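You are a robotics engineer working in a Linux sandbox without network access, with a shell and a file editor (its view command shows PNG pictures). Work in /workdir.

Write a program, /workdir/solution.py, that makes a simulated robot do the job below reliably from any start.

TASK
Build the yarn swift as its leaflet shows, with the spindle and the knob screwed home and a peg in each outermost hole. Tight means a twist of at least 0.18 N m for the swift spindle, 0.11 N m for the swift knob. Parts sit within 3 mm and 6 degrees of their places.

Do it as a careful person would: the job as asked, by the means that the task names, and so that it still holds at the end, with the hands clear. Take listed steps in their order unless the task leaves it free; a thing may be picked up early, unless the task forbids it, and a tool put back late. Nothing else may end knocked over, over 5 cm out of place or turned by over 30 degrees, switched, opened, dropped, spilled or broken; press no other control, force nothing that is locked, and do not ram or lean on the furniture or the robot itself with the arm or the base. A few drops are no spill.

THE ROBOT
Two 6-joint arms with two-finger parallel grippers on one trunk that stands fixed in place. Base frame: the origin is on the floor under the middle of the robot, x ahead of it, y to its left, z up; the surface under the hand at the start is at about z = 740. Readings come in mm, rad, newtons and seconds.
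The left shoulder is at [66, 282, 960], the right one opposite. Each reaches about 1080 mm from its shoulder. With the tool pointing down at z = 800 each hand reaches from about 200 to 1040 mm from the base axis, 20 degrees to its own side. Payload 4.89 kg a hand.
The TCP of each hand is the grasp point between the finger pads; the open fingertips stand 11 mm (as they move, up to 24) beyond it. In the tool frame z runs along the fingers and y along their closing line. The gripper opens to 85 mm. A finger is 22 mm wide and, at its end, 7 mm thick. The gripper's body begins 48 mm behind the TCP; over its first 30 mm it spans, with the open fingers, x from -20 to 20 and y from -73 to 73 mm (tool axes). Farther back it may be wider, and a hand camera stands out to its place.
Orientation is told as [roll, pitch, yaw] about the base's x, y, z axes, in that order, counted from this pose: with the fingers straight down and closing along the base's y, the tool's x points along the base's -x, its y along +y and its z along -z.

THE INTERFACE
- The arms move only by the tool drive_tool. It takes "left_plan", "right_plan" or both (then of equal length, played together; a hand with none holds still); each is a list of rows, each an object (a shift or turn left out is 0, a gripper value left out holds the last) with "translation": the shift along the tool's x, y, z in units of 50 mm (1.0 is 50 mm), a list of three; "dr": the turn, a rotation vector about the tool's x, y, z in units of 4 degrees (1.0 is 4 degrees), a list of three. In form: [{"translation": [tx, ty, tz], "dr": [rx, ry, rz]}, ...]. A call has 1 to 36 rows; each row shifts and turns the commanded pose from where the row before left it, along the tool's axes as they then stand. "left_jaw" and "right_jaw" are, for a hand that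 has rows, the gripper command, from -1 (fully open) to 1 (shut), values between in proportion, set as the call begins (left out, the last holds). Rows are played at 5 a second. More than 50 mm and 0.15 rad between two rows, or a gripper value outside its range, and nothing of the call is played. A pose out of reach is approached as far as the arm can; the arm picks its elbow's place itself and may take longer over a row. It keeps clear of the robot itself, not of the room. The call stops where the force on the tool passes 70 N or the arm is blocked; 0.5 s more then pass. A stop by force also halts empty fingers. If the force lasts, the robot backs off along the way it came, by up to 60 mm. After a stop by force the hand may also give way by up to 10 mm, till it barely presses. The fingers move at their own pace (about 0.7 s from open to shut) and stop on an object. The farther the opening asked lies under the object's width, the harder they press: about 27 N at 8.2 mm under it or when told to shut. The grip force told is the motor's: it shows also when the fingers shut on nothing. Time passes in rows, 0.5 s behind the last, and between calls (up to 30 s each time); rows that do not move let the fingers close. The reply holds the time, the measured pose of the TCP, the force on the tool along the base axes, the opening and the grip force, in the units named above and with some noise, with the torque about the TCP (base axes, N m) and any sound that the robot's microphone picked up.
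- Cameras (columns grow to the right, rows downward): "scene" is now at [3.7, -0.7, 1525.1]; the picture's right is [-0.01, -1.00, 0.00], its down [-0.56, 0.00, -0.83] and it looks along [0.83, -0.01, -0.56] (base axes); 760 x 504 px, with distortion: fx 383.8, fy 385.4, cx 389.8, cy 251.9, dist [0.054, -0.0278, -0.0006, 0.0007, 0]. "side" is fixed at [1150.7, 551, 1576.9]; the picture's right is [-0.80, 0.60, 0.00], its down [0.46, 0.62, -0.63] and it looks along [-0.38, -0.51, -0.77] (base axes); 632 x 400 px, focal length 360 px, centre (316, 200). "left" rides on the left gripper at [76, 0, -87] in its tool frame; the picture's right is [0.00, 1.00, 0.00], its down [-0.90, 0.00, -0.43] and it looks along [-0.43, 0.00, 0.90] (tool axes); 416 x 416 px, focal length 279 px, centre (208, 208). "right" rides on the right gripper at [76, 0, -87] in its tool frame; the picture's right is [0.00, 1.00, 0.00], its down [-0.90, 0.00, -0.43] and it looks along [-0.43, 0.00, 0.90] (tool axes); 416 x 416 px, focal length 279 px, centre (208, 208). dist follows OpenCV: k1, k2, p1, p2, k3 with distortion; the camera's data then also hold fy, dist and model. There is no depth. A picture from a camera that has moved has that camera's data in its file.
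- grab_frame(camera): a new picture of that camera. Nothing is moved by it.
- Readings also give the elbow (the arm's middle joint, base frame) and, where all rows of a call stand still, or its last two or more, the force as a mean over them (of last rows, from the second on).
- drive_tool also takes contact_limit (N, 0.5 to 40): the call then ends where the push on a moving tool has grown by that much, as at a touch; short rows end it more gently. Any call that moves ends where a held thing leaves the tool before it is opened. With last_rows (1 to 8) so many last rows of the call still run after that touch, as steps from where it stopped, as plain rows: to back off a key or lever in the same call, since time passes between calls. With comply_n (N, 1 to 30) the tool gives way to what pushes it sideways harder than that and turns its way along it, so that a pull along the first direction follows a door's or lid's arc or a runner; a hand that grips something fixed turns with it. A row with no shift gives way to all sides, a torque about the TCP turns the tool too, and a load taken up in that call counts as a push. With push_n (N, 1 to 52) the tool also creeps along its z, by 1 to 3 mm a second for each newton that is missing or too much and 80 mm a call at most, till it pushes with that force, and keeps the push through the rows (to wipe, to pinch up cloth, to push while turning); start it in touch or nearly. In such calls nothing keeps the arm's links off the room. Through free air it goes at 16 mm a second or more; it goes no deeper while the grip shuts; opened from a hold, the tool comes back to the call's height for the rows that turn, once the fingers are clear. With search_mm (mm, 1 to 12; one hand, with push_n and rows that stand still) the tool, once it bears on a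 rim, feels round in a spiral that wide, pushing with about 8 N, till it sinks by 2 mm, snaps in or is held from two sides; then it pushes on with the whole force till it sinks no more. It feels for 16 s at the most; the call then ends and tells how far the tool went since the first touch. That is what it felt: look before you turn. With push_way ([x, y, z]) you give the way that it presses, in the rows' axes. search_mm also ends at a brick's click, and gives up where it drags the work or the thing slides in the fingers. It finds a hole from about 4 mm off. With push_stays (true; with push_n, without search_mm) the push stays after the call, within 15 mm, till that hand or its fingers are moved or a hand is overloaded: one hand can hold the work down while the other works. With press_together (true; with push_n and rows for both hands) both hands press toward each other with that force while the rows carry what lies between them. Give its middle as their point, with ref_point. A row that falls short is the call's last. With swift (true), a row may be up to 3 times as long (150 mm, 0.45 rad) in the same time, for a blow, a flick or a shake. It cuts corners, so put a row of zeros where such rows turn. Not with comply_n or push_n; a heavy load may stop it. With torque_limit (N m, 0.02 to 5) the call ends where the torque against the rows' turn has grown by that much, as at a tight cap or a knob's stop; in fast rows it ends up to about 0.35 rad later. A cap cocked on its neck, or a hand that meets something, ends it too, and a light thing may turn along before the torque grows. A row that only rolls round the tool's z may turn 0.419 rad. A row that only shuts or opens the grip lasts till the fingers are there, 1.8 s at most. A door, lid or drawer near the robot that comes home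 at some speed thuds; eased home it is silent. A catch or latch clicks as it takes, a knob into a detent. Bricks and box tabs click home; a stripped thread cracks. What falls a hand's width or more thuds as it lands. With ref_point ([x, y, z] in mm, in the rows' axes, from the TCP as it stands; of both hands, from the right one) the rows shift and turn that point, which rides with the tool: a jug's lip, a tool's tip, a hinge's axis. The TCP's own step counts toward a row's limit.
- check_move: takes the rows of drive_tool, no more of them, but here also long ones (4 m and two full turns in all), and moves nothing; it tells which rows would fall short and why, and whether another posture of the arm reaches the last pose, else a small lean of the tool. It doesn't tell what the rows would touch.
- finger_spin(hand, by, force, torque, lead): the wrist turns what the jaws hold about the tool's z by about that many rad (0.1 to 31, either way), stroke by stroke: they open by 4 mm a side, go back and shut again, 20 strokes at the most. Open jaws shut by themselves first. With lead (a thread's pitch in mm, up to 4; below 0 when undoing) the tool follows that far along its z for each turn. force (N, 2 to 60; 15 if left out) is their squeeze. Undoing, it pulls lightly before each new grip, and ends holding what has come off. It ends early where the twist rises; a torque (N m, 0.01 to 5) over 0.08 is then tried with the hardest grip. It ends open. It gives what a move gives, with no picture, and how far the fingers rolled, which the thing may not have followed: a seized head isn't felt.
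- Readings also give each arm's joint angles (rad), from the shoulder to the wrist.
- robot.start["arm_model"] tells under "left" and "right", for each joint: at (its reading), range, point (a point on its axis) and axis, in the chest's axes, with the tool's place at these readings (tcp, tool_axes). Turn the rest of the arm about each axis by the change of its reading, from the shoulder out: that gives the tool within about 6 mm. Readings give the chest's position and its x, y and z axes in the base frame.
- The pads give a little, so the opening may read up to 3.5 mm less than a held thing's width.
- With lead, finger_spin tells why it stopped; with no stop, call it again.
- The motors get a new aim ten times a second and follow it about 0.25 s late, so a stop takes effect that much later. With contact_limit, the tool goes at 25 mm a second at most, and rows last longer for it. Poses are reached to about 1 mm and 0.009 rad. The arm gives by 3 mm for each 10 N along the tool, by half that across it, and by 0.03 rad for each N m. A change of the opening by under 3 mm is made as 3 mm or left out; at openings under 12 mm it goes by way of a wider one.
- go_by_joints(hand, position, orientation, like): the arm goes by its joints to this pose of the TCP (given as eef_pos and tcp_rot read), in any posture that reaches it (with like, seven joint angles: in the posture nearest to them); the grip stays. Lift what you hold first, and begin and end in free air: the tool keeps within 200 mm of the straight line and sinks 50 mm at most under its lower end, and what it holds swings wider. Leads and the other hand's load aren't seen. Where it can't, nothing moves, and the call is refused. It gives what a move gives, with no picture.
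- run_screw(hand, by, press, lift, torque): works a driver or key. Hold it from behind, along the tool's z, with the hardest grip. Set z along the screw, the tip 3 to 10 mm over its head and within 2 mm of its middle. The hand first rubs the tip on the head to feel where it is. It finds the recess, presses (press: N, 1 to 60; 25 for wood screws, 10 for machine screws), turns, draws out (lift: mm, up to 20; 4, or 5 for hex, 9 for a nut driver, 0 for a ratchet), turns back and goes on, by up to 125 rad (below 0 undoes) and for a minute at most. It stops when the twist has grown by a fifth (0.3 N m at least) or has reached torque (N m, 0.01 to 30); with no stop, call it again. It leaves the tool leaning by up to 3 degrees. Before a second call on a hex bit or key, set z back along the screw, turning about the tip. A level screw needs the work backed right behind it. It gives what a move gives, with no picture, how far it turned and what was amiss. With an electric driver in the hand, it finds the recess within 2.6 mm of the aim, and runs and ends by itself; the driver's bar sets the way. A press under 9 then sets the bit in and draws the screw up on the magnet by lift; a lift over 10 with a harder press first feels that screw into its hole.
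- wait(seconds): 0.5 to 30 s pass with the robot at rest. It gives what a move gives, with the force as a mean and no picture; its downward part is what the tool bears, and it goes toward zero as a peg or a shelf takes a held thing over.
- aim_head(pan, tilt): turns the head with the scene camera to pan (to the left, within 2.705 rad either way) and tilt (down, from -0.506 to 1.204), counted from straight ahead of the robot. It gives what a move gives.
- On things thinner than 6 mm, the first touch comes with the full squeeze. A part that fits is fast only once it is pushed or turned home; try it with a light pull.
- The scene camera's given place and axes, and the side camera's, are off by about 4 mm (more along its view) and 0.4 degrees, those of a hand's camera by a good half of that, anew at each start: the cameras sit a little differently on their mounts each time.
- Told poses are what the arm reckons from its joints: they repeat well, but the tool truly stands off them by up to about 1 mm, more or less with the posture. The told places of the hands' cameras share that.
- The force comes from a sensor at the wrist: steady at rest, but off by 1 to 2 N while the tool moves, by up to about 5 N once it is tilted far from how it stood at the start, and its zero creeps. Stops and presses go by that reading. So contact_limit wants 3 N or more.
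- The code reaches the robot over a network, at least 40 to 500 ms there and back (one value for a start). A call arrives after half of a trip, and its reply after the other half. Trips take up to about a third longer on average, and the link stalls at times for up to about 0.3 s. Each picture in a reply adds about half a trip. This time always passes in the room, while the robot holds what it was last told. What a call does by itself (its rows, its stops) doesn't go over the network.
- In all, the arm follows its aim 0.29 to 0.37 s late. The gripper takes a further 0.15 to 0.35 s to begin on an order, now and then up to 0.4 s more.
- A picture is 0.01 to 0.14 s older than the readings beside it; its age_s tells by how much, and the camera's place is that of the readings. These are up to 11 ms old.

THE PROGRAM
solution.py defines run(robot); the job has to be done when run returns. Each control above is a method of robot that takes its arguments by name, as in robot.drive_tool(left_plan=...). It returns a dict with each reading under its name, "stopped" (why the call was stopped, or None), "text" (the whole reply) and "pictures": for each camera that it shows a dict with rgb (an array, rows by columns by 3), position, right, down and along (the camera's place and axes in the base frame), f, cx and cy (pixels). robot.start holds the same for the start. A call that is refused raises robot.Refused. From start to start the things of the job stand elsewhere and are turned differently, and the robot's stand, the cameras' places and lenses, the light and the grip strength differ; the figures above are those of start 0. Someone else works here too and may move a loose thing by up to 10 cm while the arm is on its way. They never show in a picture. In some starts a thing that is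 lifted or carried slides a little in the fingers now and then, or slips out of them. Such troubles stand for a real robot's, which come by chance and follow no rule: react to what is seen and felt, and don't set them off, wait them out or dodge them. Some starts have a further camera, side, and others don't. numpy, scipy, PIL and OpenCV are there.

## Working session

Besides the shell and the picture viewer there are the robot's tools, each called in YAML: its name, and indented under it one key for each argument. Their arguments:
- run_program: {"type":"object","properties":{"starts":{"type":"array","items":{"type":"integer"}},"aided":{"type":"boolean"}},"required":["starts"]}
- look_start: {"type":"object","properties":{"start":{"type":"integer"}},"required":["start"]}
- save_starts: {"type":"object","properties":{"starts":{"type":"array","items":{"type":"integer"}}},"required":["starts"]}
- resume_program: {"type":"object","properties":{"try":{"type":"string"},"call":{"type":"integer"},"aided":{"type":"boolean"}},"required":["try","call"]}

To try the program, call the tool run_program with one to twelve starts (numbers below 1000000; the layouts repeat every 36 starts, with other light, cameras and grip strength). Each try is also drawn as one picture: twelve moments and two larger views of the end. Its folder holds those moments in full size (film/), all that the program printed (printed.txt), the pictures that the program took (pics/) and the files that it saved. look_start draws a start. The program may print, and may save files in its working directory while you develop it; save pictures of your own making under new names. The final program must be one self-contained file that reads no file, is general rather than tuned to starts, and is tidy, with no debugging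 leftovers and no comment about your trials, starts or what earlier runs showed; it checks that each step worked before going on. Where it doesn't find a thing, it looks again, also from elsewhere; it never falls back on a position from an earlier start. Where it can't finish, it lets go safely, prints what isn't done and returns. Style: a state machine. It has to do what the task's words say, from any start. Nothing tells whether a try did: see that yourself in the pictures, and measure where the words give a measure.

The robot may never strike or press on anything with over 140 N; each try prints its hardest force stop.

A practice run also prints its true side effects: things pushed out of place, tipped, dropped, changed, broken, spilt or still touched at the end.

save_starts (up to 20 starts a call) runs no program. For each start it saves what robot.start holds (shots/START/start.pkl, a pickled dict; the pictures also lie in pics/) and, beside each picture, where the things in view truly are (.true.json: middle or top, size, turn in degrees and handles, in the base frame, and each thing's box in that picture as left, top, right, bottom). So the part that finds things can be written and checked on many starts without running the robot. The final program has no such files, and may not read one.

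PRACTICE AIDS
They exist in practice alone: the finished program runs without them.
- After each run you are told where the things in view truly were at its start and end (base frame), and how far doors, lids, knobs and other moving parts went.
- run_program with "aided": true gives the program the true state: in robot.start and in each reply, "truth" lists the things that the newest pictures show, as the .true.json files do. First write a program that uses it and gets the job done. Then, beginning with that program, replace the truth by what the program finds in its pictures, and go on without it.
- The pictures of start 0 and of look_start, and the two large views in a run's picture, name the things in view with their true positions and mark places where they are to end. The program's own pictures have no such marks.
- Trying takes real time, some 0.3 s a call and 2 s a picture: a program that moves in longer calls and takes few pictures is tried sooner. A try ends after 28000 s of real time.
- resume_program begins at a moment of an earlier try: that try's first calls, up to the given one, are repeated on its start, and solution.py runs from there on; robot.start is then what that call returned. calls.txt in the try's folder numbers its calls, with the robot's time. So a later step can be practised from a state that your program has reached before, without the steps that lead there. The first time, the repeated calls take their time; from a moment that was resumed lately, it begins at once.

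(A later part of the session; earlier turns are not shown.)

```bash
cd /workdir && wc -l src/*.py dev/*.py && cat src/a_geometry.py src/b_parts.py src/c_arm.py
```

```text
   156 src/a_geometry.py
   102 src/b_parts.py
   191 src/c_arm.py
   277 src/d_pictures.py
   235 src/e_finding.py
   387 src/f_planning.py
   424 src/g_skills.py
   368 src/h_job.py
    74 dev/base.py
     4 dev/build.py
    40 dev/collect.py
    48 dev/data.py
    18 dev/e1.py
    20 dev/e10.py
    28 dev/e2.py
    27 dev/e3.py
    12 dev/e4.py
    20 dev/e5.py
     7 dev/e6.py
    12 dev/e7.py
    18 dev/e8.py
    20 dev/e9.py
     4 dev/ed.py
    16 dev/meas.py
    19 dev/meas2.py
    11 dev/mont.py
     5 dev/resume.py
    13 dev/sheet.py
    11 dev/show.py
    19 dev/stat.py
    17 dev/t_cal.py
    26 dev/t_cal2.py
    18 dev/t_cal3.py
    35 dev/t_find.py
    32 dev/t_plan.py
    25 dev/t_plan2.py
    14 dev/tab.py
    42 dev/tr.py
    78 dev/trace.py
  2873 total
"""Builds the yarn swift of the leaflet with two arms.

The program keeps a model of where every part lies, fits that model to the hand
cameras' pictures, and plans each grip against it. A state machine (class Job)
goes through the leaflet's steps and checks each one before it goes on.
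Lengths are in mm, angles in rad, poses are 4 x 4 matrices in the base frame.
"""
import itertools
from collections import Counter
from dataclasses import dataclass
from enum import Enum

import cv2
import numpy as np
from scipy.spatial.transform import Rotation

# --------------------------------------------------------------------------
# Geometry
# --------------------------------------------------------------------------

AHEAD, LEFT, UP = np.eye(3)
DEG = np.pi / 180


def first(items):
    return items[0]


def norm(v):
    return np.linalg.norm(v, axis=-1)


def unit(v):
    v = np.asarray(v, float)
    return v / np.maximum(norm(v), 1e-9)[..., None]


def heading(angle):
    return np.array([np.cos(angle), np.sin(angle), 0.0])


def bearing(v):
    return np.arctan2(v[1], v[0])


def wrap(angle, period=2 * np.pi):
    return (angle + period / 2) % period - period / 2


def angle_between(a, b):
    return np.arccos(np.clip(np.sum(unit(a) * unit(b), -1), -1, 1))


def turn(vector):
    return cv2.Rodrigues(np.asarray(vector, float))[0]


def turn_vector(rotation):
    return Rotation.from_matrix(rotation).as_rotvec()


def swing(a, b):
    """The least turn that takes direction a to direction b."""
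    axis = np.cross(a, b)
    if norm(axis) < 1e-9:
        axis = np.cross(a, [0.6, 0.48, 0.64])
    return turn(unit(axis) * angle_between(a, b))


def axes(z, x):
    """The rotation with this z axis, and its x axis as near to x as can be."""
    z = unit(z)
    x = unit(x - z * np.dot(x, z))
    return np.stack([x, np.cross(z, x), z], 1)


def pose(position=(0, 0, 0), rotation=np.eye(3)):
    matrix = np.eye(4)
    matrix[:3, :3], matrix[:3, 3] = rotation, position
    return matrix


FLIP = pose(rotation=turn(AHEAD * np.pi))


def inverse(matrix):
    return pose(-matrix[:3, :3].T @ matrix[:3, 3], matrix[:3, :3].T)


def moved(matrix, shift):
    result = np.array(matrix, float)
    result[..., :3, 3] += shift
    return result


def backed(tool, distance):
    return moved(tool, -distance * tool[..., :3, 2])


def turned(matrix, rotation, about=None):
    about = matrix[:3, 3] if about is None else about
    return pose(about + rotation @ (matrix[:3, 3] - about), rotation @ matrix[:3, :3])


def carry(matrices, points):
    """Points (k, 3) taken along by one pose or by a stack of poses."""
    return points @ np.swapaxes(matrices[..., :3, :3], -1, -2) + matrices[..., None, :3, 3]


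def grid(*values):
    return np.array(list(itertools.product(*values)), float)


def line(a, b, spacing):
    a, b = np.asarray(a, float), np.asarray(b, float)
    return np.linspace(a, b, int(np.ceil(norm(b - a) / spacing)) + 1)


def ring(radius, height, count=24):
    angles = np.arange(count) * 2 * np.pi / count
    return np.stack([radius * np.cos(angles), radius * np.sin(angles), np.full(count, height)], 1)


class Box:
    def __init__(self, low, high):
        self.low, self.high = np.array(low, float), np.array(high, float)
        self.corners = grid(*zip(low, high))

    def distance(self, points):
        excess = np.maximum(self.low - points, points - self.high)
        return norm(np.maximum(excess, 0)) + np.minimum(excess.max(-1), 0)

    def surface(self):
        edges = [(a, b) for a, b in itertools.combinations(self.corners, 2) if np.sum(a != b) == 1]
        return np.unique(np.vstack([line(a, b, 14) for a, b in edges]), axis=0)


class Round:
    """A convex body turned about z, given as (height, diameter) pairs."""

    def __init__(self, *profile):
        self.profile = np.array(profile, float)
        self.corners = np.vstack([ring(d / 2, z) for z, d in profile])

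    def distance(self, points):
        heights, diameters = self.profile.T
        z = points[..., 2]
        radial = norm(points[..., :2]) - np.interp(z, heights, diameters) / 2
        axial = np.maximum(heights[0] - z, z - heights[-1])
        return np.hypot(np.maximum(radial, 0), np.maximum(axial, 0)) + np.minimum(np.maximum(radial, axial), 0)

    def surface(self):
        heights, diameters = self.profile.T
        levels = np.union1d(heights, np.arange(heights[0], heights[-1], 12))
        widths = np.interp(levels, heights, diameters)
        return np.vstack([ring(d / 2, z, 12 if d > 16 else 6) for z, d in zip(levels, widths)])
# --------------------------------------------------------------------------
# The parts
# --------------------------------------------------------------------------

TABLE_TOP = 740.0
BOARD_SIZE = np.array([360.0, 760.0, 9.0])
BOARD_TOP = TABLE_TOP + BOARD_SIZE[2]
PEG_RADIUS = 155.0
HOLDER_FLOOR = 8.0  # how high the pegs stand in their holder


class Shape:
    """Convex bodies with their colours, and rims as (middle, outward z, diameter; below 0 for no hole).

    A bar lies along x with its notch towards +z; a round part has its upper end towards +z.
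    """

    def __init__(self, bodies, rims=(), size=None, band=None):
        self.bodies, self.rims, self.size, self.band = bodies, rims, size, band
        self.is_bar = size is not None
        self.colour = bodies[0][1]
        self.surface = np.vstack([body.surface() for body, _ in bodies])
        self.radius = norm(self.surface).max()
        self.middle = UP * (np.mean(band[:2]) if band else 0)

    def distance(self, points):
        return np.min([body.distance(points) for body, _ in self.bodies], axis=0)

    def marks(self, eye):
        """What an eye sees within the outline: (kind, points, directions along the edge).

        An "inner" edge has to show; at a "blank", where the other face has one, none may.
        """
        marks = [("inner" if diameter > 0 else "blank", np.add(middle, ring(abs(diameter) / 2, 0, 10)),
                  np.cross(ring(1, 0, 10), UP) * side)
                 for middle, side, diameter in self.rims if side * unit(eye - middle)[2] > 0.5]
        if self.is_bar and abs(unit(eye)[2]) > 0.5:
            _, width, height = self.size
            points = grid((-width / 2 - 0.3, width / 2 + 0.3), np.linspace(-0.35, 0.35, 10) * width,
                          [np.sign(eye[2]) * height / 2])
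            marks.append(("inner" if eye[2] > 0 else "blank", points, -np.sign(points[:, :1]) * LEFT))
        return [(kind, *(np.vstack([mark[i] for mark in marks if mark[0] == kind]) for i in (1, 2)))
                for kind in sorted({mark[0] for mark in marks})]


def bar(length, width, height, colour, bore, other_holes=(), insert=None):
    l, w, h, notch = length / 2, width / 2, height / 2, width / 2 + 0.3
    bodies = [Box((-notch, -w, -h), (notch, w, 0)), Box((-l, -w, -h), (-notch, w, h)), Box((notch, -w, -h), (l, w, h))]
    rims = [((0, 0, 0), 1, insert or bore), ((0, 0, -h), -1, bore)]
    rims += [((x, 0, side * h), side, 9.6) for x in other_holes for side in (1, -1)]
    return Shape([(body, colour) for body in bodies], rims, size=np.array([length, width, height], float))


SWIFT_FOOT = bar(240, 40, 18, "red", 6.4, insert=12.4)
CROSS_FOOT = bar(240, 40, 18, "red", 6.4)
ARM = bar(340, 30, 16, "pale", 8.6, (-PEG_RADIUS, -125, -95, 95, 125, PEG_RADIUS))
# band: the stretch of a round part that is gripped, as (from, to, diameter)
WASHER = Shape([(Round((-4, 34.8), (-3.4, 36), (3.4, 36), (4, 34.8)), "white")],
               [((0, 0, 4), 1, 8.8), ((0, 0, -4), -1, 8.8)], band=(-3.5, 3.5, 36))
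KNOB = Shape([(Round((-7.3, 21.3), (-3, 31.4), (7.8, 31.4), (13.3, 21.5)), "yellow"),
              (Round((-11, 21.3), (-4, 21.3)), "yellow")],
             [((0, 0, -11), -1, 8.0), ((0, 0, 13.3), 1, -8.0)], band=(-3, 7.8, 31.4))
SPINDLE = Shape([(Round((-29.4, 24.5), (-26.4, 29.5), (-2, 29.5), (0.3, 26.5)), "red"),
                 (Round((-44, 4.4), (-43, 5.3), (-29, 5.3)), "steel"),
                 (Round((0, 7.7), (43.5, 7.7), (45, 6)), "steel")], band=(-27, -2, 29.5))
PEG = Shape([(Round((-35.5, 13.4), (25.5, 13.4), (33, 10.7)), "brown"),
             (Round((33, 10.7), (42, 15.3), (48, 14.3), (49.5, 8)), "brown"),
             (Round((-49.5, 7.6), (-48.5, 8.8), (-35, 8.8)), "brown")], band=(-33, 24, 13.7))
HOLDER = Shape([(Box((-125, -24, -11), (125, 24, 11)), "green")], [((-100, 0, 11), 1, 6.6)])
BOARD = Shape([(Box(-BOARD_SIZE / 2, BOARD_SIZE / 2), "green")])
# The room that the leaflet, which leans back behind the board, may take up.
LEAFLET = Shape([(Box((x, -290, 0), (460, 290, top)), "white")
                 for x, top in ((215, 40), (235, 90), (260, 150), (290, 210), (320, 280))])


class Part:
    def __init__(self, name, shape, at=None):
        self.name, self.shape, self.pose = name, shape, at

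    @property
    def position(self):
        return self.pose[:3, 3]

    @property
    def axis(self):
        return self.pose[:3, 2]

    def distance(self, points):
        return self.shape.distance((points - self.position) @ self.pose[:3, :3])


def clearance(points, radii, parts, limit=60.0):
    """The least room between spheres (..., k, 3) and the table or these parts, up to limit."""
    radii = np.broadcast_to(radii, points.shape[:-1])
    room = np.minimum(points[..., 2] - TABLE_TOP - radii, limit)
    for part in parts:
        corners = carry(part.pose, part.shape.surface)
        reach = (radii + limit)[..., None]
        near = np.all((points > corners.min(0) - reach) & (points < corners.max(0) + reach), -1)
        if near.any():
            room[near] = np.minimum(room[near], part.distance(points[near]) - radii[near])
    return room.min(-1)
# --------------------------------------------------------------------------
# The arms: reach, bulk and motion
# --------------------------------------------------------------------------

TOOL_DOWN = np.diag([-1.0, 1.0, -1.0])
CAMERA_MOUNT = pose((76, 0, -87), axes([-0.43, 0, 0.903], LEFT))
UPPER_ARM, FOREARM, WRIST_OFFSET, WRIST_LINK, TOOL_LENGTH = 425.0, 392.0, 134.0, 100.0, 242.0
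MAX_STRETCH, MAX_ROLL = 808.0, 168 * DEG
WIDEST = 85.0


class Setback(Exception):
    """Something did not go as planned; part is what may no longer be where it was thought to be."""

    def __init__(self, message, part=None):
        super().__init__(message)
        self.part = part


def fingertip(gap):
    """How far the fingertips stand beyond the TCP."""
    return float(np.interp(gap, [0, 15, 30, 45, 60, 85], [24.6, 24.8, 24.2, 22.4, 19.3, 11.5]))


def gripper_spheres(gap):
    """The gripper with its camera as spheres (x, y, z, radius) in the tool frame."""
    tip, inner = fingertip(gap), gap / 2
    finger = [(x, inner + y, tip - back, 0) for x in (-11, -5.5, 0, 5.5, 11)
              for y, back in ((0, 0), (0, 9), (0, 18), (0, 27), (0, 37), (7, 0), (8, 7), (13, 14), (14, 22), (14, 30))]
    knuckle, elbow = (inner + 10, tip - 44), (inner + 24, tip - 50)
    joint = (55 + 0.1 * gap, -68 - 0.28 * gap)
    for a, b in ((knuckle, elbow), (elbow, joint), (knuckle, (14, -78)), (joint, (30, -95))):
        finger += [(x, y, z, 8) for y, z in line(a, b, 13) for x in (-10, 10)]
    finger = np.array(finger, float)
    palm = [(x, y, z, 10) for x in (-10, 10) for y, z in ((0, -58), (-14, -60), (14, -60), (-30, -74), (30, -74))]
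    body = [(x, y, z, 20) for x, y, z in np.vstack([ring(21, -98, 8), ring(21, -122, 8)])]
    body += [(0, 0, z, 43) for z in (-150, -185, -220)]
    fittings = [(83, 0, -100, 20), (58, 0, -112, 10)] + [(-46, y, z, 16) for y in (-9, 9) for z in (-92, -108)]
    return np.vstack([finger, finger * [1, -1, 1, 1], palm, body, fittings])


class Posture:
    """How an arm stands for each of a stack of tool poses."""

    def __init__(self, side, tools):
        self.tools = tools = np.asarray(tools)
        self.side, self.shoulder = side, np.array([60.0, 420.0 * side, 960.0])
        along = tools[..., :3, 2]
        self.wrist = tools[..., :3, 3] - TOOL_LENGTH * along - self.shoulder
        pan = (np.arctan2(self.wrist[..., 1], self.wrist[..., 0])
               + side * np.arcsin(np.minimum(WRIST_OFFSET / norm(self.wrist[..., :2]), 1)))
        self.out = np.stack([np.cos(pan), np.sin(pan), 0 * pan], -1)
        self.across = np.cross(UP, self.out)
        self.link = unit(np.cross(along, self.across))
        self.end = self.wrist - WRIST_LINK * self.link + side * WRIST_OFFSET * self.across
        self.stretch = norm(self.end)
        x = tools[..., :3, 0]
        self.roll = np.arctan2(np.sum(np.cross(self.link, x) * along, -1), -np.sum(self.link * x, -1))
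        self.reachable = ((self.stretch < MAX_STRETCH) & (self.stretch > 260) & (np.abs(self.roll) < MAX_ROLL)
                          & (np.abs(np.sum(along * self.across, -1)) < 0.88) & (along[..., 2] < -0.3))

    def strain(self):
        """A cost that grows as the tool leans and as the arm nears its limits."""
        lean = angle_between(self.tools[..., :3, 2], -UP)
        cost = lean / (45 * DEG) + 0.5 * (self.roll / MAX_ROLL) ** 4 + (np.maximum(self.stretch - 700, 0) / 110) ** 2
        return np.where(self.reachable, cost, np.inf)

    def spheres(self):
        """The arm's links as spheres: middles (..., k, 3) and radii (k)."""
        span = np.minimum(self.stretch, UPPER_ARM + FOREARM - 1)[..., None]
        foot = (UPPER_ARM ** 2 + span ** 2 - FOREARM ** 2) / (2 * span)
        way = unit(self.end)
        elbow = foot * way + np.sqrt(np.maximum(UPPER_ARM ** 2 - foot ** 2, 0)) * np.cross(way, self.across)
        inward = -self.side * WRIST_OFFSET * self.across
        chain = [(0.5 * elbow + inward, elbow + inward, 5), (elbow, self.end, 9),
                 (self.end, self.end + 1.15 * inward, 4), (self.end + inward, self.wrist, 3),
                 (self.wrist, self.wrist - 15 * self.tools[..., :3, 2], 2)]
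        middles = [a + (b - a) * share for a, b, count in chain for share in np.linspace(0, 1, count)]
        return np.stack(middles, -2) + self.shoulder, np.array([62.0] * 6 + [48.0] * 7 + [62.0] * 2 + [48.0] * 8)


def with_roll(side, position, along, roll):
    """The tool pose at this position and direction with the wrist rolled this far."""
    link = Posture(side, pose(position, axes(along, -AHEAD))).link
    return pose(position, axes(along, turn(-unit(along) * roll) @ -link))


def sweep(side, start, end, step=40.0, step_angle=0.12):
    """Tool poses along the straight way from start to end, within the wrist's range."""
    rolls = Posture(side, [start, end]).roll
    tilt = turn_vector(swing(start[:3, 2], end[:3, 2]))
    count = int(np.ceil(max(norm(end[:3, 3] - start[:3, 3]) / step,
                            (abs(rolls[1] - rolls[0]) + norm(tilt)) / step_angle, 1)))
    shares = np.arange(1, count + 1) / count
    if norm(turn_vector(start[:3, :3].T @ end[:3, :3])) < 0.2 and abs(rolls[1] - rolls[0]) < 2:
        whole = turn_vector(end[:3, :3] @ start[:3, :3].T)
        return [moved(turned(start, turn(whole * s)), s * (end[:3, 3] - start[:3, 3])) for s in shares]
    return [with_roll(side, start[:3, 3] + s * (end[:3, 3] - start[:3, 3]), turn(tilt * s) @ start[:3, 2],
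                      rolls[0] + s * (rolls[1] - rolls[0])) for s in shares]


class Hand:
    """One arm: its readings, its commanded pose and what it holds."""

    def __init__(self, robot, name, side):
        self.robot, self.name, self.side = robot, name, side
        self.camera = Camera()
        # The part between the fingers, its pose in the tool frame, and the gap when it was taken.
        self.held, self.grip, self.width = None, None, 0.0
        # Its pose there when it was taken or last slid, and the level axes of the taking in the tool frame.
        self.taken, self.level = None, None
        self.read(robot.start)
        self.aim = self.tool

    def read(self, reply):
        name = self.name
        rotation = Rotation.from_euler("xyz", reply[name + "_tcp_rot"]).as_matrix() @ TOOL_DOWN
        self.tool = pose(reply[name + "_eef_pos"], rotation)
        self.gap = reply[name + "_finger_gap"]
        if self.held:
            self.held.pose = self.tool @ self.grip

    def spheres(self, tools=None, gap=None):
        """Gripper and links as spheres, at the present pose or at a stack of poses."""
        tools = self.tool if tools is None else np.asarray(tools)
        gripper = gripper_spheres(self.gap if gap is None else gap)
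        links, radii = Posture(self.side, tools).spheres()
        return np.concatenate([carry(tools, gripper[:, :3]), links], -2), np.append(gripper[:, 3], radii)

    def follow(self, tools, gap=None, **options):
        """Drives through these tool poses; tells whether the contact_limit or torque_limit ended it."""
        rows, last = [], self.aim
        for tool in tools:
            step = inverse(last) @ tool
            spin = turn_vector(step[:3, :3])
            count = int(np.ceil(max(norm(step[:3, 3]) / 48, norm(spin) / 0.145, 1)))
            rows += [{"translation": (turn(-spin * i / count) @ step[:3, 3] / count / 50).tolist(),
                      "dr": (spin / count / (4 * DEG)).tolist()} for i in range(count)]
            last = tool
        if gap is not None:
            options[self.name + "_jaw"] = float(np.clip(1 - 2 * gap / WIDEST, -1, 1))
        for start in range(0, len(rows), 36):
            reply = self.robot.drive_tool(**{self.name + "_plan": rows[start:start + 36]}, **options)
            if reply["stopped"]:
                break
        self.read(reply)
        self.track(self.tool if reply["stopped"] or "push_n" in options else last)
        stop = reply["stopped"] or ""
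        if self.held and ("left the tool" in stop or self.gap < self.width - 4):
            part, self.held = self.held, None
            raise Setback(f"the {part.name} slipped out of the fingers", part)
        if stop and "asked" not in stop and "search_mm" not in options:
            raise Setback(f"the {self.name} arm was stopped: {stop}")
        return bool(stop)

    def track(self, aim):
        """Keeps the commanded pose, which is never told, within the arm's precision of the measured one."""
        offset = np.clip(aim[:3, 3] - self.tool[:3, 3], -0.7, 0.7)
        twist = np.clip(turn_vector(aim[:3, :3] @ self.tool[:3, :3].T), -0.006, 0.006)
        self.aim = moved(turned(self.tool, turn(twist)), offset)

    def drive(self, *waypoints, step=40.0, **options):
        """Goes straight from waypoint to waypoint, by step mm a row, with a rest at each."""
        tools, last = [], self.aim
        for waypoint in waypoints:
            tools += sweep(self.side, last, waypoint, step, min(0.14, step / 280 + 0.01)) + [waypoint]
            last = waypoint
        return self.follow(tools, **options)

    def press_down(self, force, rows=1, **options):
        self.follow([self.aim] * rows, push_n=force, push_way=(-self.tool[2, :3]).tolist(), **options)

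    def set_gap(self, gap):
        self.follow([self.aim], gap=gap)

    def take(self, part, grip):
        self.held, self.grip, self.taken, self.width = part, grip, grip, self.gap
        self.level = axes(self.tool[2, :3], np.cross(LEFT, self.tool[2, :3]))
        part.pose = self.tool @ grip

    def let_go(self, gap):
        self.held = None
        self.set_gap(gap)

    def spin(self, by, lead, torque):
        """Turns what is between the fingers; tells whether the twist reached the torque."""
        self.held = None
        reply = self.robot.finger_spin(hand=self.name, by=by, lead=lead, torque=torque)
        self.read(reply)
        self.track(self.tool)
        return "torque asked" in (reply["stopped"] or "")
```

```bash
cd /workdir && cat src/d_pictures.py src/e_finding.py
```

```text
# --------------------------------------------------------------------------
# Pictures, and fitting the parts' models to them
# --------------------------------------------------------------------------

# Each colour is a streak from one (ln R/G, ln B/G) to another, counted from the board's
# green, with a width and a range of brightness as a multiple of the board's.
COLOURS = {
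    "green": ((-0.08, 0.02), (0.02, -0.08), 0.07, (0.0, 9.0)),
    "white": ((0.13, 0.07), (0.24, -0.03), 0.07, (0.7, 9.0)),
    "steel": ((0.16, 0.06), (0.24, 0.00), 0.07, (0.0, 9.0)),
    "pale": ((0.29, -0.16), (0.43, -0.50), 0.075, (0.0, 9.0)),
    "brown": ((0.44, -0.15), (0.60, -0.52), 0.075, (0.0, 1.15)),
    "red": ((0.64, -0.20), (0.84, -0.55), 0.12, (0.0, 9.0)),
    "yellow": ((0.34, -0.80), (0.50, -1.90), 0.16, (0.0, 9.0)),
}
# How far a fit may expect a part to be off: three shifts, then three turns.
FREE = (15, 15, 15, 0.4, 0.4, 0.4)
RESTING = (15, 15, 0.005, 1e-5, 1e-5, 0.4)
FIXED = (0.01, 0.01, 0.01, 1e-4, 1e-4, 1e-4)


def sample(image, pixels):
    """The image's values at (rows, columns, 2) sub-pixel places."""
    return cv2.remap(image, pixels.astype(np.float32), None, cv2.INTER_LINEAR, borderMode=cv2.BORDER_REPLICATE)


class Camera:
    """What is known about a camera beyond its told data."""

    def __init__(self):
        self.correction = np.eye(4)  # its true pose in the frame of its told pose
        self.green, self.brightness = np.array([-0.15, -0.1]), 110.0  # how it sees the board


class View:
    """One picture. Parts held by the hand that took it are remembered as they then were."""

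    def __init__(self, picture, camera, board, hand=None):
        self.camera, self.hand = camera, hand
        self.told = pose(picture["position"], np.stack([picture[k] for k in ("right", "down", "along")], 1))
        self.focal = np.array([picture["f"], picture.get("fy", picture["f"])])
        self.centre = np.array([picture["cx"], picture["cy"]]) - 0.5
        self.rgb = np.asarray(picture["rgb"], np.float32)
        if picture.get("dist") is not None:
            matrix = np.array([[self.focal[0], 0, self.centre[0]], [0, self.focal[1], self.centre[1]], [0, 0, 1]])
            self.rgb = cv2.undistort(self.rgb, matrix, np.array(picture["dist"], float))
        self.clear = np.zeros(self.rgb.shape[:2], np.uint8)
        self.clear[3:-3, 3:-3] = 1
        self.held = Part("held", hand.held.shape, hand.held.pose) if hand and hand.held else None
        if hand:
            self.mask_gripper(hand.tool, hand.gap)
        smooth = cv2.GaussianBlur(self.rgb, (0, 0), 0.7) + 4
        self.chroma = np.log(smooth[..., ::2] / smooth[..., 1:2])
        self.brightness = smooth.mean(-1)
        self.balance(board)
        self.maps = {}

    @property
    def pose(self):
        return self.told @ self.camera.correction

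    def project(self, points):
        at = self.pose
        local = (points - at[:3, 3]) @ at[:3, :3]
        return local[..., :2] / np.maximum(local[..., 2:], 1) * self.focal + self.centre, local[..., 2]

    def shows(self, points):
        pixels, depth = self.project(points)
        limit = np.array(self.clear.shape[::-1]) - 1
        columns, rows = np.moveaxis(np.clip(np.round(pixels), 0, limit).astype(int), -1, 0)
        return (self.clear[rows, columns] > 0) & (depth > 10)

    def mask_gripper(self, tool, gap):
        spheres = gripper_spheres(gap)
        pixels, depth = self.project(carry(tool, spheres[:, :3]))
        covered = np.zeros_like(self.clear)
        for side in (1, -1):
            finger = (spheres[:, 3] == 0) & (side * spheres[:, 1] >= 0)
            cv2.fillConvexPoly(covered, cv2.convexHull(np.round(pixels[finger]).astype(np.int32)), 1)
        for pixel, distance, radius in zip(pixels, depth, spheres[:, 3]):
            if radius and distance > 2 * radius:
                cv2.circle(covered, tuple(int(c) for c in pixel), int(radius * self.focal[0] / distance), 1, -1)
        self.clear[cv2.dilate(covered, np.ones((9, 9), np.uint8)) > 0] = 0

    def balance(self, board):
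        """Takes the colour cast and the exposure from the bare part of the board."""
        points = carry(board.pose, grid(range(-170, 171, 10), range(-370, 371, 10), [BOARD_SIZE[2] / 2]))
        pixels = self.project(points[self.shows(points)])[0][None]
        if pixels.size > 200:
            chroma, brightness = sample(self.chroma, pixels)[0], sample(self.brightness, pixels)[0]
            bare = (chroma[:, 0] < min(np.percentile(chroma[:, 0], 20) + 0.05, 0)) & (brightness > 35)
            if bare.sum() > 50:
                self.camera.green, self.camera.brightness = np.median(chroma[bare], 0), np.median(brightness[bare])
        self.chroma -= self.camera.green
        self.brightness /= self.camera.brightness

    def likeness(self, colour):
        """How much each pixel looks like this colour, from 0 to 1."""
        if colour not in self.maps:
            start, end, width, (darkest, brightest) = COLOURS[colour]
            offset, streak = self.chroma - np.float32(start), np.subtract(end, start, dtype=np.float32)
            share = np.clip(offset @ streak / (streak @ streak), 0, 1)
            distance = np.sum((offset - share[..., None] * streak) ** 2, -1) / width ** 2
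            lit = np.clip(1 + 4 * np.minimum(self.brightness - darkest, brightest - self.brightness), 0, 1)
            self.maps[colour] = (lit / (1 + distance ** 2)).astype(np.float32)
        return self.maps[colour]

    def unhidden(self, points, parts):
        """Which points are in the picture with none of these parts in front of them."""
        seen = self.shows(points)
        if parts and seen.any():
            steps = np.cumsum(np.linspace(2, 8, 24))
            rays = points[seen, None] + steps[:, None] * unit(self.pose[:3, 3] - points[seen])[:, None]
            seen[seen] = clearance(rays, np.minimum(0.2 * steps - 0.6, 1.5), parts, 1.0) > 0
        return seen


@dataclass
class Edge:
    """Points along one kind of edge of a part, with their outward normals in a picture.

    slack is the width in pixels of a thin side face, either rim of which may be what shows.
    telling marks the few points that tell a right fit from a nearly right one, such as a bar's ends.
    """
    colour: str
    kind: str
    points: np.ndarray
    normals: np.ndarray
    slack: np.ndarray
    telling: np.ndarray

    def keep(self, chosen):
        self.points, self.normals = self.points[chosen], self.normals[chosen]
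        self.slack, self.telling = self.slack[chosen], self.telling[chosen]


def outline(view, part):
    """The edges of the part as this view sees them."""
    shape, edges, hulls = part.shape, [], []
    eye = carry(inverse(part.pose), view.pose[None, :3, 3])[0]
    for body, colour in shape.bodies:
        pixels, depth = view.project(carry(part.pose, body.corners))
        if depth.min() < 10:
            return []
        order = cv2.convexHull(pixels.astype(np.float32), returnPoints=False)[:, 0]
        order = np.append(order, order[0])
        sides = np.diff(pixels[order], axis=0)
        normals = unit(sides[:, ::-1] * [1, -1])
        hulls.append((normals, np.sum(normals * pixels[order[:-1]], -1)))
        lengths = np.append(0, np.cumsum(norm(sides)))
        places = np.arange(1.5, lengths[-1], max(4.0, lengths[-1] / 150))
        side = np.searchsorted(lengths, places) - 1
        share = (places - lengths[side]) / np.diff(lengths)[side]
        a, b = order[side], order[side + 1]
        share = share * depth[a] / (share * depth[a] + (1 - share) * depth[b])
        local = body.corners[a] + share[:, None] * (body.corners[b] - body.corners[a])
        points, slack = carry(part.pose, local), np.zeros(len(local))
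        if shape.is_bar or shape is WASHER:
            local[:, 2] = np.clip(eye[2], body.corners[:, 2].min(), body.corners[:, 2].max())
            slack = np.sum((view.project(points)[0] - view.project(carry(part.pose, local))[0]) * normals[side], -1)
        at_end = np.abs(local[:, 0]) > (shape.size[0] / 2 - 0.01 if shape.is_bar else np.inf)
        edges.append(Edge(colour, "outer", points, normals[side], np.where(slack < 7, slack, 0), at_end))
    for index, edge in enumerate(edges):
        for normals, offsets in hulls[:index] + hulls[index + 1:]:
            edge.keep(((view.project(edge.points)[0] + edge.normals) @ normals.T - offsets).max(-1) > 0.3)
    for kind, points, along in shape.marks(eye):
        points, along = carry(part.pose, points), along @ part.pose[:3, :3].T
        normals = unit((view.project(points + along)[0] - view.project(points)[0])[:, ::-1] * [1, -1])
        edges.append(Edge(shape.colour, kind, points, normals, np.zeros(len(points)), np.ones(len(points), bool)))
        edges[-1].keep(view.unhidden(points, [part]))
    return edges


def find_edge(view, edge, reach):
    """Where in the picture each of the edge's points shows, and how plainly (0 to 1)."""
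    pixels, normals = view.project(edge.points)[0], edge.normals
    offsets = np.arange(-reach - 3, reach + 4)
    places = pixels[:, None] + offsets[:, None] * normals[:, None]
    along = normals[:, None, ::-1] * [1, -1]
    rgb = sum(sample(view.rgb, places + shift * along) for shift in (-1, 0, 1)) / 3
    like = sum(sample(view.likeness(edge.colour), places + shift * along) for shift in (-1, 1)) / 2
    inside, outside = (like[:, :-6] + like[:, 1:-5]) / 2, (like[:, 5:-1] + like[:, 6:]) / 2
    contrast = norm(rgb[:, 2:-4] - rgb[:, 4:-2]) / (norm(rgb[:, 2:-4] + rgb[:, 4:-2]) + 60)
    contrast = np.minimum(contrast / 0.08, 1)
    if edge.kind == "blank":
        return pixels, np.clip(0.7 - contrast[:, reach - 2:reach + 3].max(1), 0, 1)
    plain = inside * contrast
    if edge.kind == "outer":
        plain = np.maximum(inside - outside, 0.45 * plain) * (0.5 + 0.5 * contrast)
    rows = np.arange(len(pixels))
    best = np.argmax(plain * np.exp(-0.5 * (offsets[3:-3] / (reach + 0.5)) ** 2), 1)
    window = rgb[rows[:, None], best[:, None] + np.arange(7)]
    slope = np.sum(np.diff(window, axis=1) * unit(window[:, 5] - window[:, 1])[:, None], -1)
    slope = np.maximum(slope - 0.4 * slope[:, 1:5].max(1, keepdims=True), 0) + 1e-6
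    offset = offsets[3 + best] + slope @ np.arange(-2.5, 3) / slope.sum(1)
    return pixels + offset[:, None] * normals, plain[rows, best]


class Match:
    """The edge points of some parts that one view sees, and where it shows them."""

    def __init__(self, view, parts, others, reach):
        self.view, edges = view, []
        if view.held and view.hand.held not in parts:
            others = others + [view.held]
        for part in parts:
            own = outline(view, part)
            if own:
                seen = view.unhidden(np.vstack([edge.points for edge in own]),
                                     [other for other in parts + others if other is not part])
                for edge, chosen in zip(own, np.split(seen, np.cumsum([len(edge.points) for edge in own]))):
                    edge.keep(chosen)
                edges += [edge for edge in own if len(edge.points)]
        self.size = sum(len(edge.points) for edge in edges)
        if edges:
            self.points, self.normals, self.slack, self.telling = (
                np.concatenate([getattr(edge, name) for edge in edges])
                for name in ("points", "normals", "slack", "telling"))
            self.kinds = np.concatenate([[edge.kind] * len(edge.points) for edge in edges])
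            self.found, self.plain = map(np.concatenate, zip(*(find_edge(view, edge, reach) for edge in edges)))

    def errors(self):
        errors = np.sum((self.found - self.view.project(self.points)[0]) * self.normals, -1)
        errors = np.where(errors < -self.slack / 2, errors + self.slack, errors)
        return errors * (self.kinds != "blank")

    def equations(self, middle, scale):
        """Normal equations for a shift and turn of the parts about middle, and of the camera.

        Blur and glare may widen or narrow a whole outline a little, which is allowed for.
        """
        at, errors = self.view.pose, self.errors()
        pixels, depth = self.view.project(self.points)
        local = np.column_stack([self.normals * self.view.focal,
                                 np.sum(self.normals * (self.view.centre - pixels), -1)]) / depth[:, None]
        slopes = local @ at[:3, :3].T
        jacobian = np.column_stack([slopes, np.cross(self.points - middle, slopes), -local,
                                    np.cross(local, (self.points - at[:3, 3]) @ at[:3, :3]), self.kinds == "outer"])
        weights = np.maximum(self.plain - 0.15, 0) / (1 + (errors / scale) ** 2) ** 2
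        weights *= 4 * min(1, 40 / self.size) * (self.kinds != "blank") / (1 + np.minimum(self.slack, 2))
        normal, right = jacobian.T @ (weights[:, None] * jacobian), jacobian.T @ (weights * errors)
        widening = normal[:12, 12] / (normal[12, 12] + 0.4 ** -2)
        return normal[:12, :12] - np.outer(widening, normal[12, :12]), right[:12] - widening * right[12]


def fit(parts, views, others=(), leeway=FREE, reaches=(10, 5, 3, 2), calibrate=None, frame=np.eye(3)):
    """Moves the parts, as one body, onto their edges in the views; returns how well they fit (0 to 1).

    The leeway counts along the axes of frame, and edges are sought within each of the reaches
    (pixels) in turn. With calibrate, that camera's mounting is fitted along with the parts.
    """
    parts, others = list(parts), [other for other in others if other not in parts and other.pose is not None]
    mounting = [2, 2, 5] + [0.005] * 3 if calibrate else [1e-6] * 6
    basis = np.kron(np.eye(4), frame)
    stiffness = basis @ np.diag(np.array([*leeway, *mounting], float) ** -2) @ basis.T
    total = np.zeros(12)
    for reach in reaches:
        matches = [match for match in (Match(view, parts, others, reach) for view in views) if match.size]
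        if sum(match.size for match in matches) < 8:
            return 0.0
        for scale in (0.9 * reach, 0.6 * reach, 0.4 * reach):
            middle = parts[0].position
            normal, right = map(sum, zip(*(match.equations(middle, scale) for match in matches)))
            step = np.linalg.solve(normal + stiffness, right - stiffness @ total)
            total += step
            change = moved(turned(np.eye(4), turn(step[3:6]), middle), step[:3])
            for part in parts:
                part.pose = change @ part.pose
            for match in matches:
                match.points = carry(change, match.points)
            if calibrate:
                calibrate.correction = calibrate.correction @ pose(step[6:9], turn(step[9:]))
    support = np.concatenate([np.minimum(match.plain / 0.5, 1) / (1 + (match.errors() / 1.5) ** 4)
                              for match in matches])
    telling = np.concatenate([match.telling for match in matches])
    detail = (support[telling].sum() + 3) / (telling.sum() + 3)
    return float(support[~telling].sum() / ((~telling).sum() + 3) * (0.65 + 0.35 * detail))
# --------------------------------------------------------------------------
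# Finding things whose place is not known
# --------------------------------------------------------------------------

GOOD_FIT = 0.5


def ground(board, point):
    """The height of the board or the table at this point."""
    local = carry(inverse(board.pose), np.asarray(point, float)[None])[0]
    return BOARD_TOP if np.all(np.abs(local[:2]) < BOARD_SIZE[:2] / 2) else TABLE_TOP


def laid(shape, position, rotation, floor):
    """The pose of a shape that is turned like this and touches the floor."""
    lowest = min((body.corners @ rotation[2]).min() for body, _ in shape.bodies)
    return pose((position[0], position[1], floor - lowest), rotation)


def rested(part, board):
    """The nearest pose in which the part lies or stands squarely on the board, the table or the holder."""
    rotation, floor = part.pose[:3, :3], ground(board, part.position)
    if part.shape.is_bar:
        upper = max((sign * rotation[:, i] for i in (1, 2) for sign in (1, -1)), key=lambda face: face[2])
    elif abs(part.axis[2]) > 0.7:
        upper, floor = part.axis * np.sign(part.axis[2]), floor + HOLDER_FLOOR * (part.shape is PEG)
    else:
        upper = UP - part.axis * part.axis[2]
    return laid(part.shape, part.position, swing(upper, UP) @ rotation, floor)


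def colour_map(views, colour, cells, heights, known):
    """How much the cells (rows, columns, 2) show this colour, but for the known parts that have it."""
    total, count = np.zeros((2, *cells.shape[:2]), np.float32)
    alike = {"brown": ("brown", "red"), "red": ("brown", "red")}.get(colour, (colour,))
    for view in views:
        explained = np.zeros_like(view.clear)
        for part in known + [view.held] * bool(view.held):
            for body, shade in part.shape.bodies:
                pixels, depth = view.project(carry(part.pose, body.corners))
                if shade in alike and depth.min() > 10:
                    cv2.fillConvexPoly(explained, cv2.convexHull(np.round(pixels).astype(np.int32)), 1)
        like = view.likeness(colour) * (cv2.dilate(explained, np.ones((5, 5), np.uint8)) == 0)
        if colour == "pale":
            like = like - 2 * np.clip(0.7 - view.brightness / cv2.blur(view.brightness, (17, 17)), 0, 1)
        for height in heights:
            points = np.dstack([cells, np.full(cells.shape[:2], height)])
            seen = view.shows(points)
            total += seen * sample(like, view.project(points)[0])
            count += seen
    return total / (count + 0.3)


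def stencil(length, width, yaw, cell, holes=()):
    """Weights that answer to a patch of this size with a border of another colour."""
    half = int(np.hypot(length, width) / 2 / cell) + 6
    x, y = np.mgrid[-half:half + 1, -half:half + 1] * cell
    along, across = x * np.cos(yaw) + y * np.sin(yaw), y * np.cos(yaw) - x * np.sin(yaw)
    if length == width:
        excess = np.hypot(along, across) - width / 2
    else:
        excess = np.maximum(np.abs(along) - length / 2, np.abs(across) - width / 2)
    inside, border = excess < 0, (excess > 2 * cell) & (excess < 5.5 * cell)
    weights = inside / inside.sum() - 0.8 * border / border.sum()
    for place in holes:
        hole = np.hypot(along - place, across) < 3.5
        weights += 0.6 / len(holes) * (inside / inside.sum() - hole / hole.sum())
    return weights.astype(np.float32)


def peaks(image, cells, length, width, yaws, count, holes=()):
    """The places and turns at which such a patch shows best: [(x, y, yaw)]."""
    cell = cells[1, 0, 0] - cells[0, 0, 0]
    answers = np.array([cv2.filter2D(image, -1, stencil(length, width, yaw, cell, holes),
                                     borderType=cv2.BORDER_CONSTANT) for yaw in yaws])
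    best, found = answers.max(0), []
    while len(found) < count and best.max() > 0.12:
        index = np.unravel_index(best.argmax(), best.shape)
        yaw = yaws[answers[(slice(None), *index)].argmax()]
        found.append((*cells[index], yaw))
        offset = (cells - cells[index]) @ turn(UP * yaw)[:2, :2]
        best[(np.abs(offset[..., 0]) < 0.3 * length + 8) & (np.abs(offset[..., 1]) < 0.5 * width + 6)] = 0
    return found


def cells_within(low, high, cell):
    return np.stack(np.mgrid[low[0]:high[0]:cell, low[1]:high[1]:cell], -1)


def work_area(board):
    return cells_within(board.position - [280, 560, 0], board.position + [236, 560, 0], 2.0)


def best_views(views, point, count=4):
    """The nearest few of the views that show this point."""
    showing = [view for view in views if view.shows(point)]
    return sorted(showing, key=lambda view: norm(view.pose[:3, 3] - point))[:count]


def attitudes(shape, yaw):
    """The ways in which a shape may come to rest, as rotations."""
    def around(tilt, count):
        return [turn(UP * (yaw + 2 * np.pi * i / count)) @ turn(LEFT * tilt * DEG) for i in range(count)]

    if shape.is_bar:
        return [turn(UP * yaw) @ turn(AHEAD * roll * DEG) for roll in (0, 180, 25, -25, 155, -155, 90, -90)]
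    if shape is WASHER:
        return around(0, 1) + around(25, 3) + around(90, 3)
    if shape is KNOB:
        return around(0, 1) + around(180, 1) + around(90, 8)
    if shape is SPINDLE:
        return around(0, 1) + around(90, 10) + around(45, 6)
    return around(0, 1) + around(90, 2)


def sunk(part, others):
    """How deep the part would lie in the table or in these others; below 0 if it would touch nothing."""
    points = part.shape.surface
    if part.shape in (PEG, SPINDLE) and part.axis[2] > 0.95:
        pin = norm(points[:, :2]) < 4.5
        return max(-clearance(carry(part.pose, points[~pin]), 0.0, others, 12.0),
                   min(-clearance(carry(part.pose, points[pin]), 0.0, others, 12.0), 0))
    return -clearance(carry(part.pose, points), 0.0, others, 12.0)


def settle(part, views, others, board, score):
    """Lets the part rest squarely if it nearly does or if the pictures allow it; returns its fit."""
    flat = Part(part.name, part.shape, rested(part, board))
    tilt, drop = norm(turn_vector(flat.pose[:3, :3] @ part.pose[:3, :3].T)), abs(flat.position[2] - part.position[2])
    if tilt < 35 * DEG and drop < 7:
        flat_score = fit([flat], views, others, RESTING, (5, 3, 2))
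        if flat_score > score - (0.2 if tilt < 6 * DEG and drop < 3.5 else 0.06) and sunk(flat, others + [board]) < 2.5:
            part.pose = flat.pose
            return max(score, flat_score + 0.02)
    return score


def oddness(part, others):
    """How much a fit counts less because the part would hardly rest like this."""
    tilt = angle_between(part.axis, UP) / DEG
    restful = (0, 90) if part.shape in (PEG, SPINDLE) else (0, 90, 180)
    leaning = min(min(abs(tilt - rest) for rest in restful) / 25, 1)
    depth = sunk(part, others)
    return 0.06 * leaning + 0.03 * max(depth - 3, 0) + 0.01 * max(-depth - 4, 0)


def recognise(part, views, others, board, spot, yaw, lift=0.0):
    """Tries each way of lying at a spot and gives the part the best; returns how well it fits."""
    others = [other for other in others if other is not part and other.pose is not None]
    solid, guesses = others + [board], [part.pose] * (part.pose is not None)
    for rotation in attitudes(part.shape, yaw):
        middle = np.array([*spot[:2], 0]) - rotation @ part.shape.middle
        guesses.append(laid(part.shape, middle, rotation, ground(board, middle) + lift))

    def rough(guess):
        trial = Part(part.name, part.shape, guess)
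        return fit([trial], views, others, FREE, (10, 8, 4)) - oddness(trial, solid), trial.pose

    def fine(guess):
        trial = Part(part.name, part.shape, guess)
        score = settle(trial, views, others, board, fit([trial], views, others, FREE, (6, 4, 3, 2)))
        return score - oddness(trial, solid), trial.pose

    finds = [fine(at) for _, at in sorted(map(rough, guesses), key=first, reverse=True)[:4]]
    if part.shape.radius > 30:
        best = max(finds, key=first)[1]
        finds += [fine(moved(best, shift * best[:3, 0 if part.shape.is_bar else 2])) for shift in (-18, -8, 8, 18)]
    score, part.pose = max(finds, key=first)
    if part.shape is WASHER and part.axis[2] < 0:
        part.pose = part.pose @ FLIP
    return score


def search(part, views, others, board, lift=0.0):
    """Looks for the part all over the board and round it; returns how well the best find fits."""
    shape = part.shape
    others = [other for other in others if other is not part and other.pose is not None]
    cells = work_area(board)
    yaws = np.arange(0, np.pi, 3 * DEG)
    if shape.is_bar:
        holes = sorted({middle[0] for middle, _, _ in shape.rims}) if shape is ARM else ()
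        patches = [([shape.size[2]], *shape.size[:2], yaws, holes)]
    elif shape is PEG:
        patches = [([35, 55, 75, 95], 13, 13, [0.0], ()), ([4], 95, 13, yaws[::3], ())]
    else:
        patches = [([min(shape.radius, 30) / 2], shape.band[2], shape.band[2], [0.0], ())]
    finds = [(0.0, None)]
    for heights, length, width, turns, holes in patches:
        heights = np.add(heights, BOARD_TOP + lift)
        image = colour_map(views, shape.colour, cells, heights, others)
        for x, y, yaw in peaks(image, cells, length, width, turns, 4, holes):
            trial = Part(part.name, shape)
            score = recognise(trial, best_views(views, np.array([x, y, heights.mean()])), others, board,
                              (x, y), yaw, lift + HOLDER_FLOOR * (len(heights) > 1))
            finds.append((score, trial.pose))
            if max(score for score, _ in finds) > 0.75:
                break
    score, at = max(finds, key=first)
    part.pose = at if score > GOOD_FIT else None
    return score


def find_board(board, view):
    cells = cells_within((400, -900), (1300, 900), 5.0)
    image = colour_map([view], "green", cells, [BOARD_TOP], [])
    for x, y, yaw in peaks(image, cells, *BOARD_SIZE[:2], np.arange(-20, 21, 2) * DEG, 1):
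        board.pose = laid(BOARD, (x, y), turn(UP * yaw), TABLE_TOP)
        return fit([board], [view], (), RESTING, (10, 6, 3))
    return 0.0


def find_holder(holder, pegs, views, others, board):
    """The holder has the board's colour, so it is looked for under the row of pegs."""
    places = np.array([peg.position for peg in pegs])
    middle = places.mean(0)
    along = np.linalg.svd(places - middle)[2][0]
    trials = []
    for way in (along, -along):
        end = middle + way * ((places - middle) @ way).min()
        trial = Part(holder.name, HOLDER, laid(HOLDER, end + 50 * way, turn(UP * bearing(way)), BOARD_TOP))
        score = fit([trial], best_views(views, middle), others, (1, 1, *RESTING[2:5], 0.01), (3, 2))
        trials.append((score, trial.pose))
    holder.pose = max(trials, key=first)[1]


def tell_feet_apart(swift_foot, cross_foot, views, others):
    """The feet differ only by the insert in the notch of the swift foot."""
    def insert_shows(at):
        views_of_it = best_views(views, at[:3, 3])
        plain, insert = (fit([Part("foot", shape, at)], views_of_it, others, FIXED, (2,))
                         for shape in (CROSS_FOOT, SWIFT_FOOT))
        return (at[2, 2] > 0.5) * (1 + insert - plain)

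    if insert_shows(cross_foot.pose) > insert_shows(swift_foot.pose):
        swift_foot.pose, cross_foot.pose = cross_foot.pose, swift_foot.pose
```

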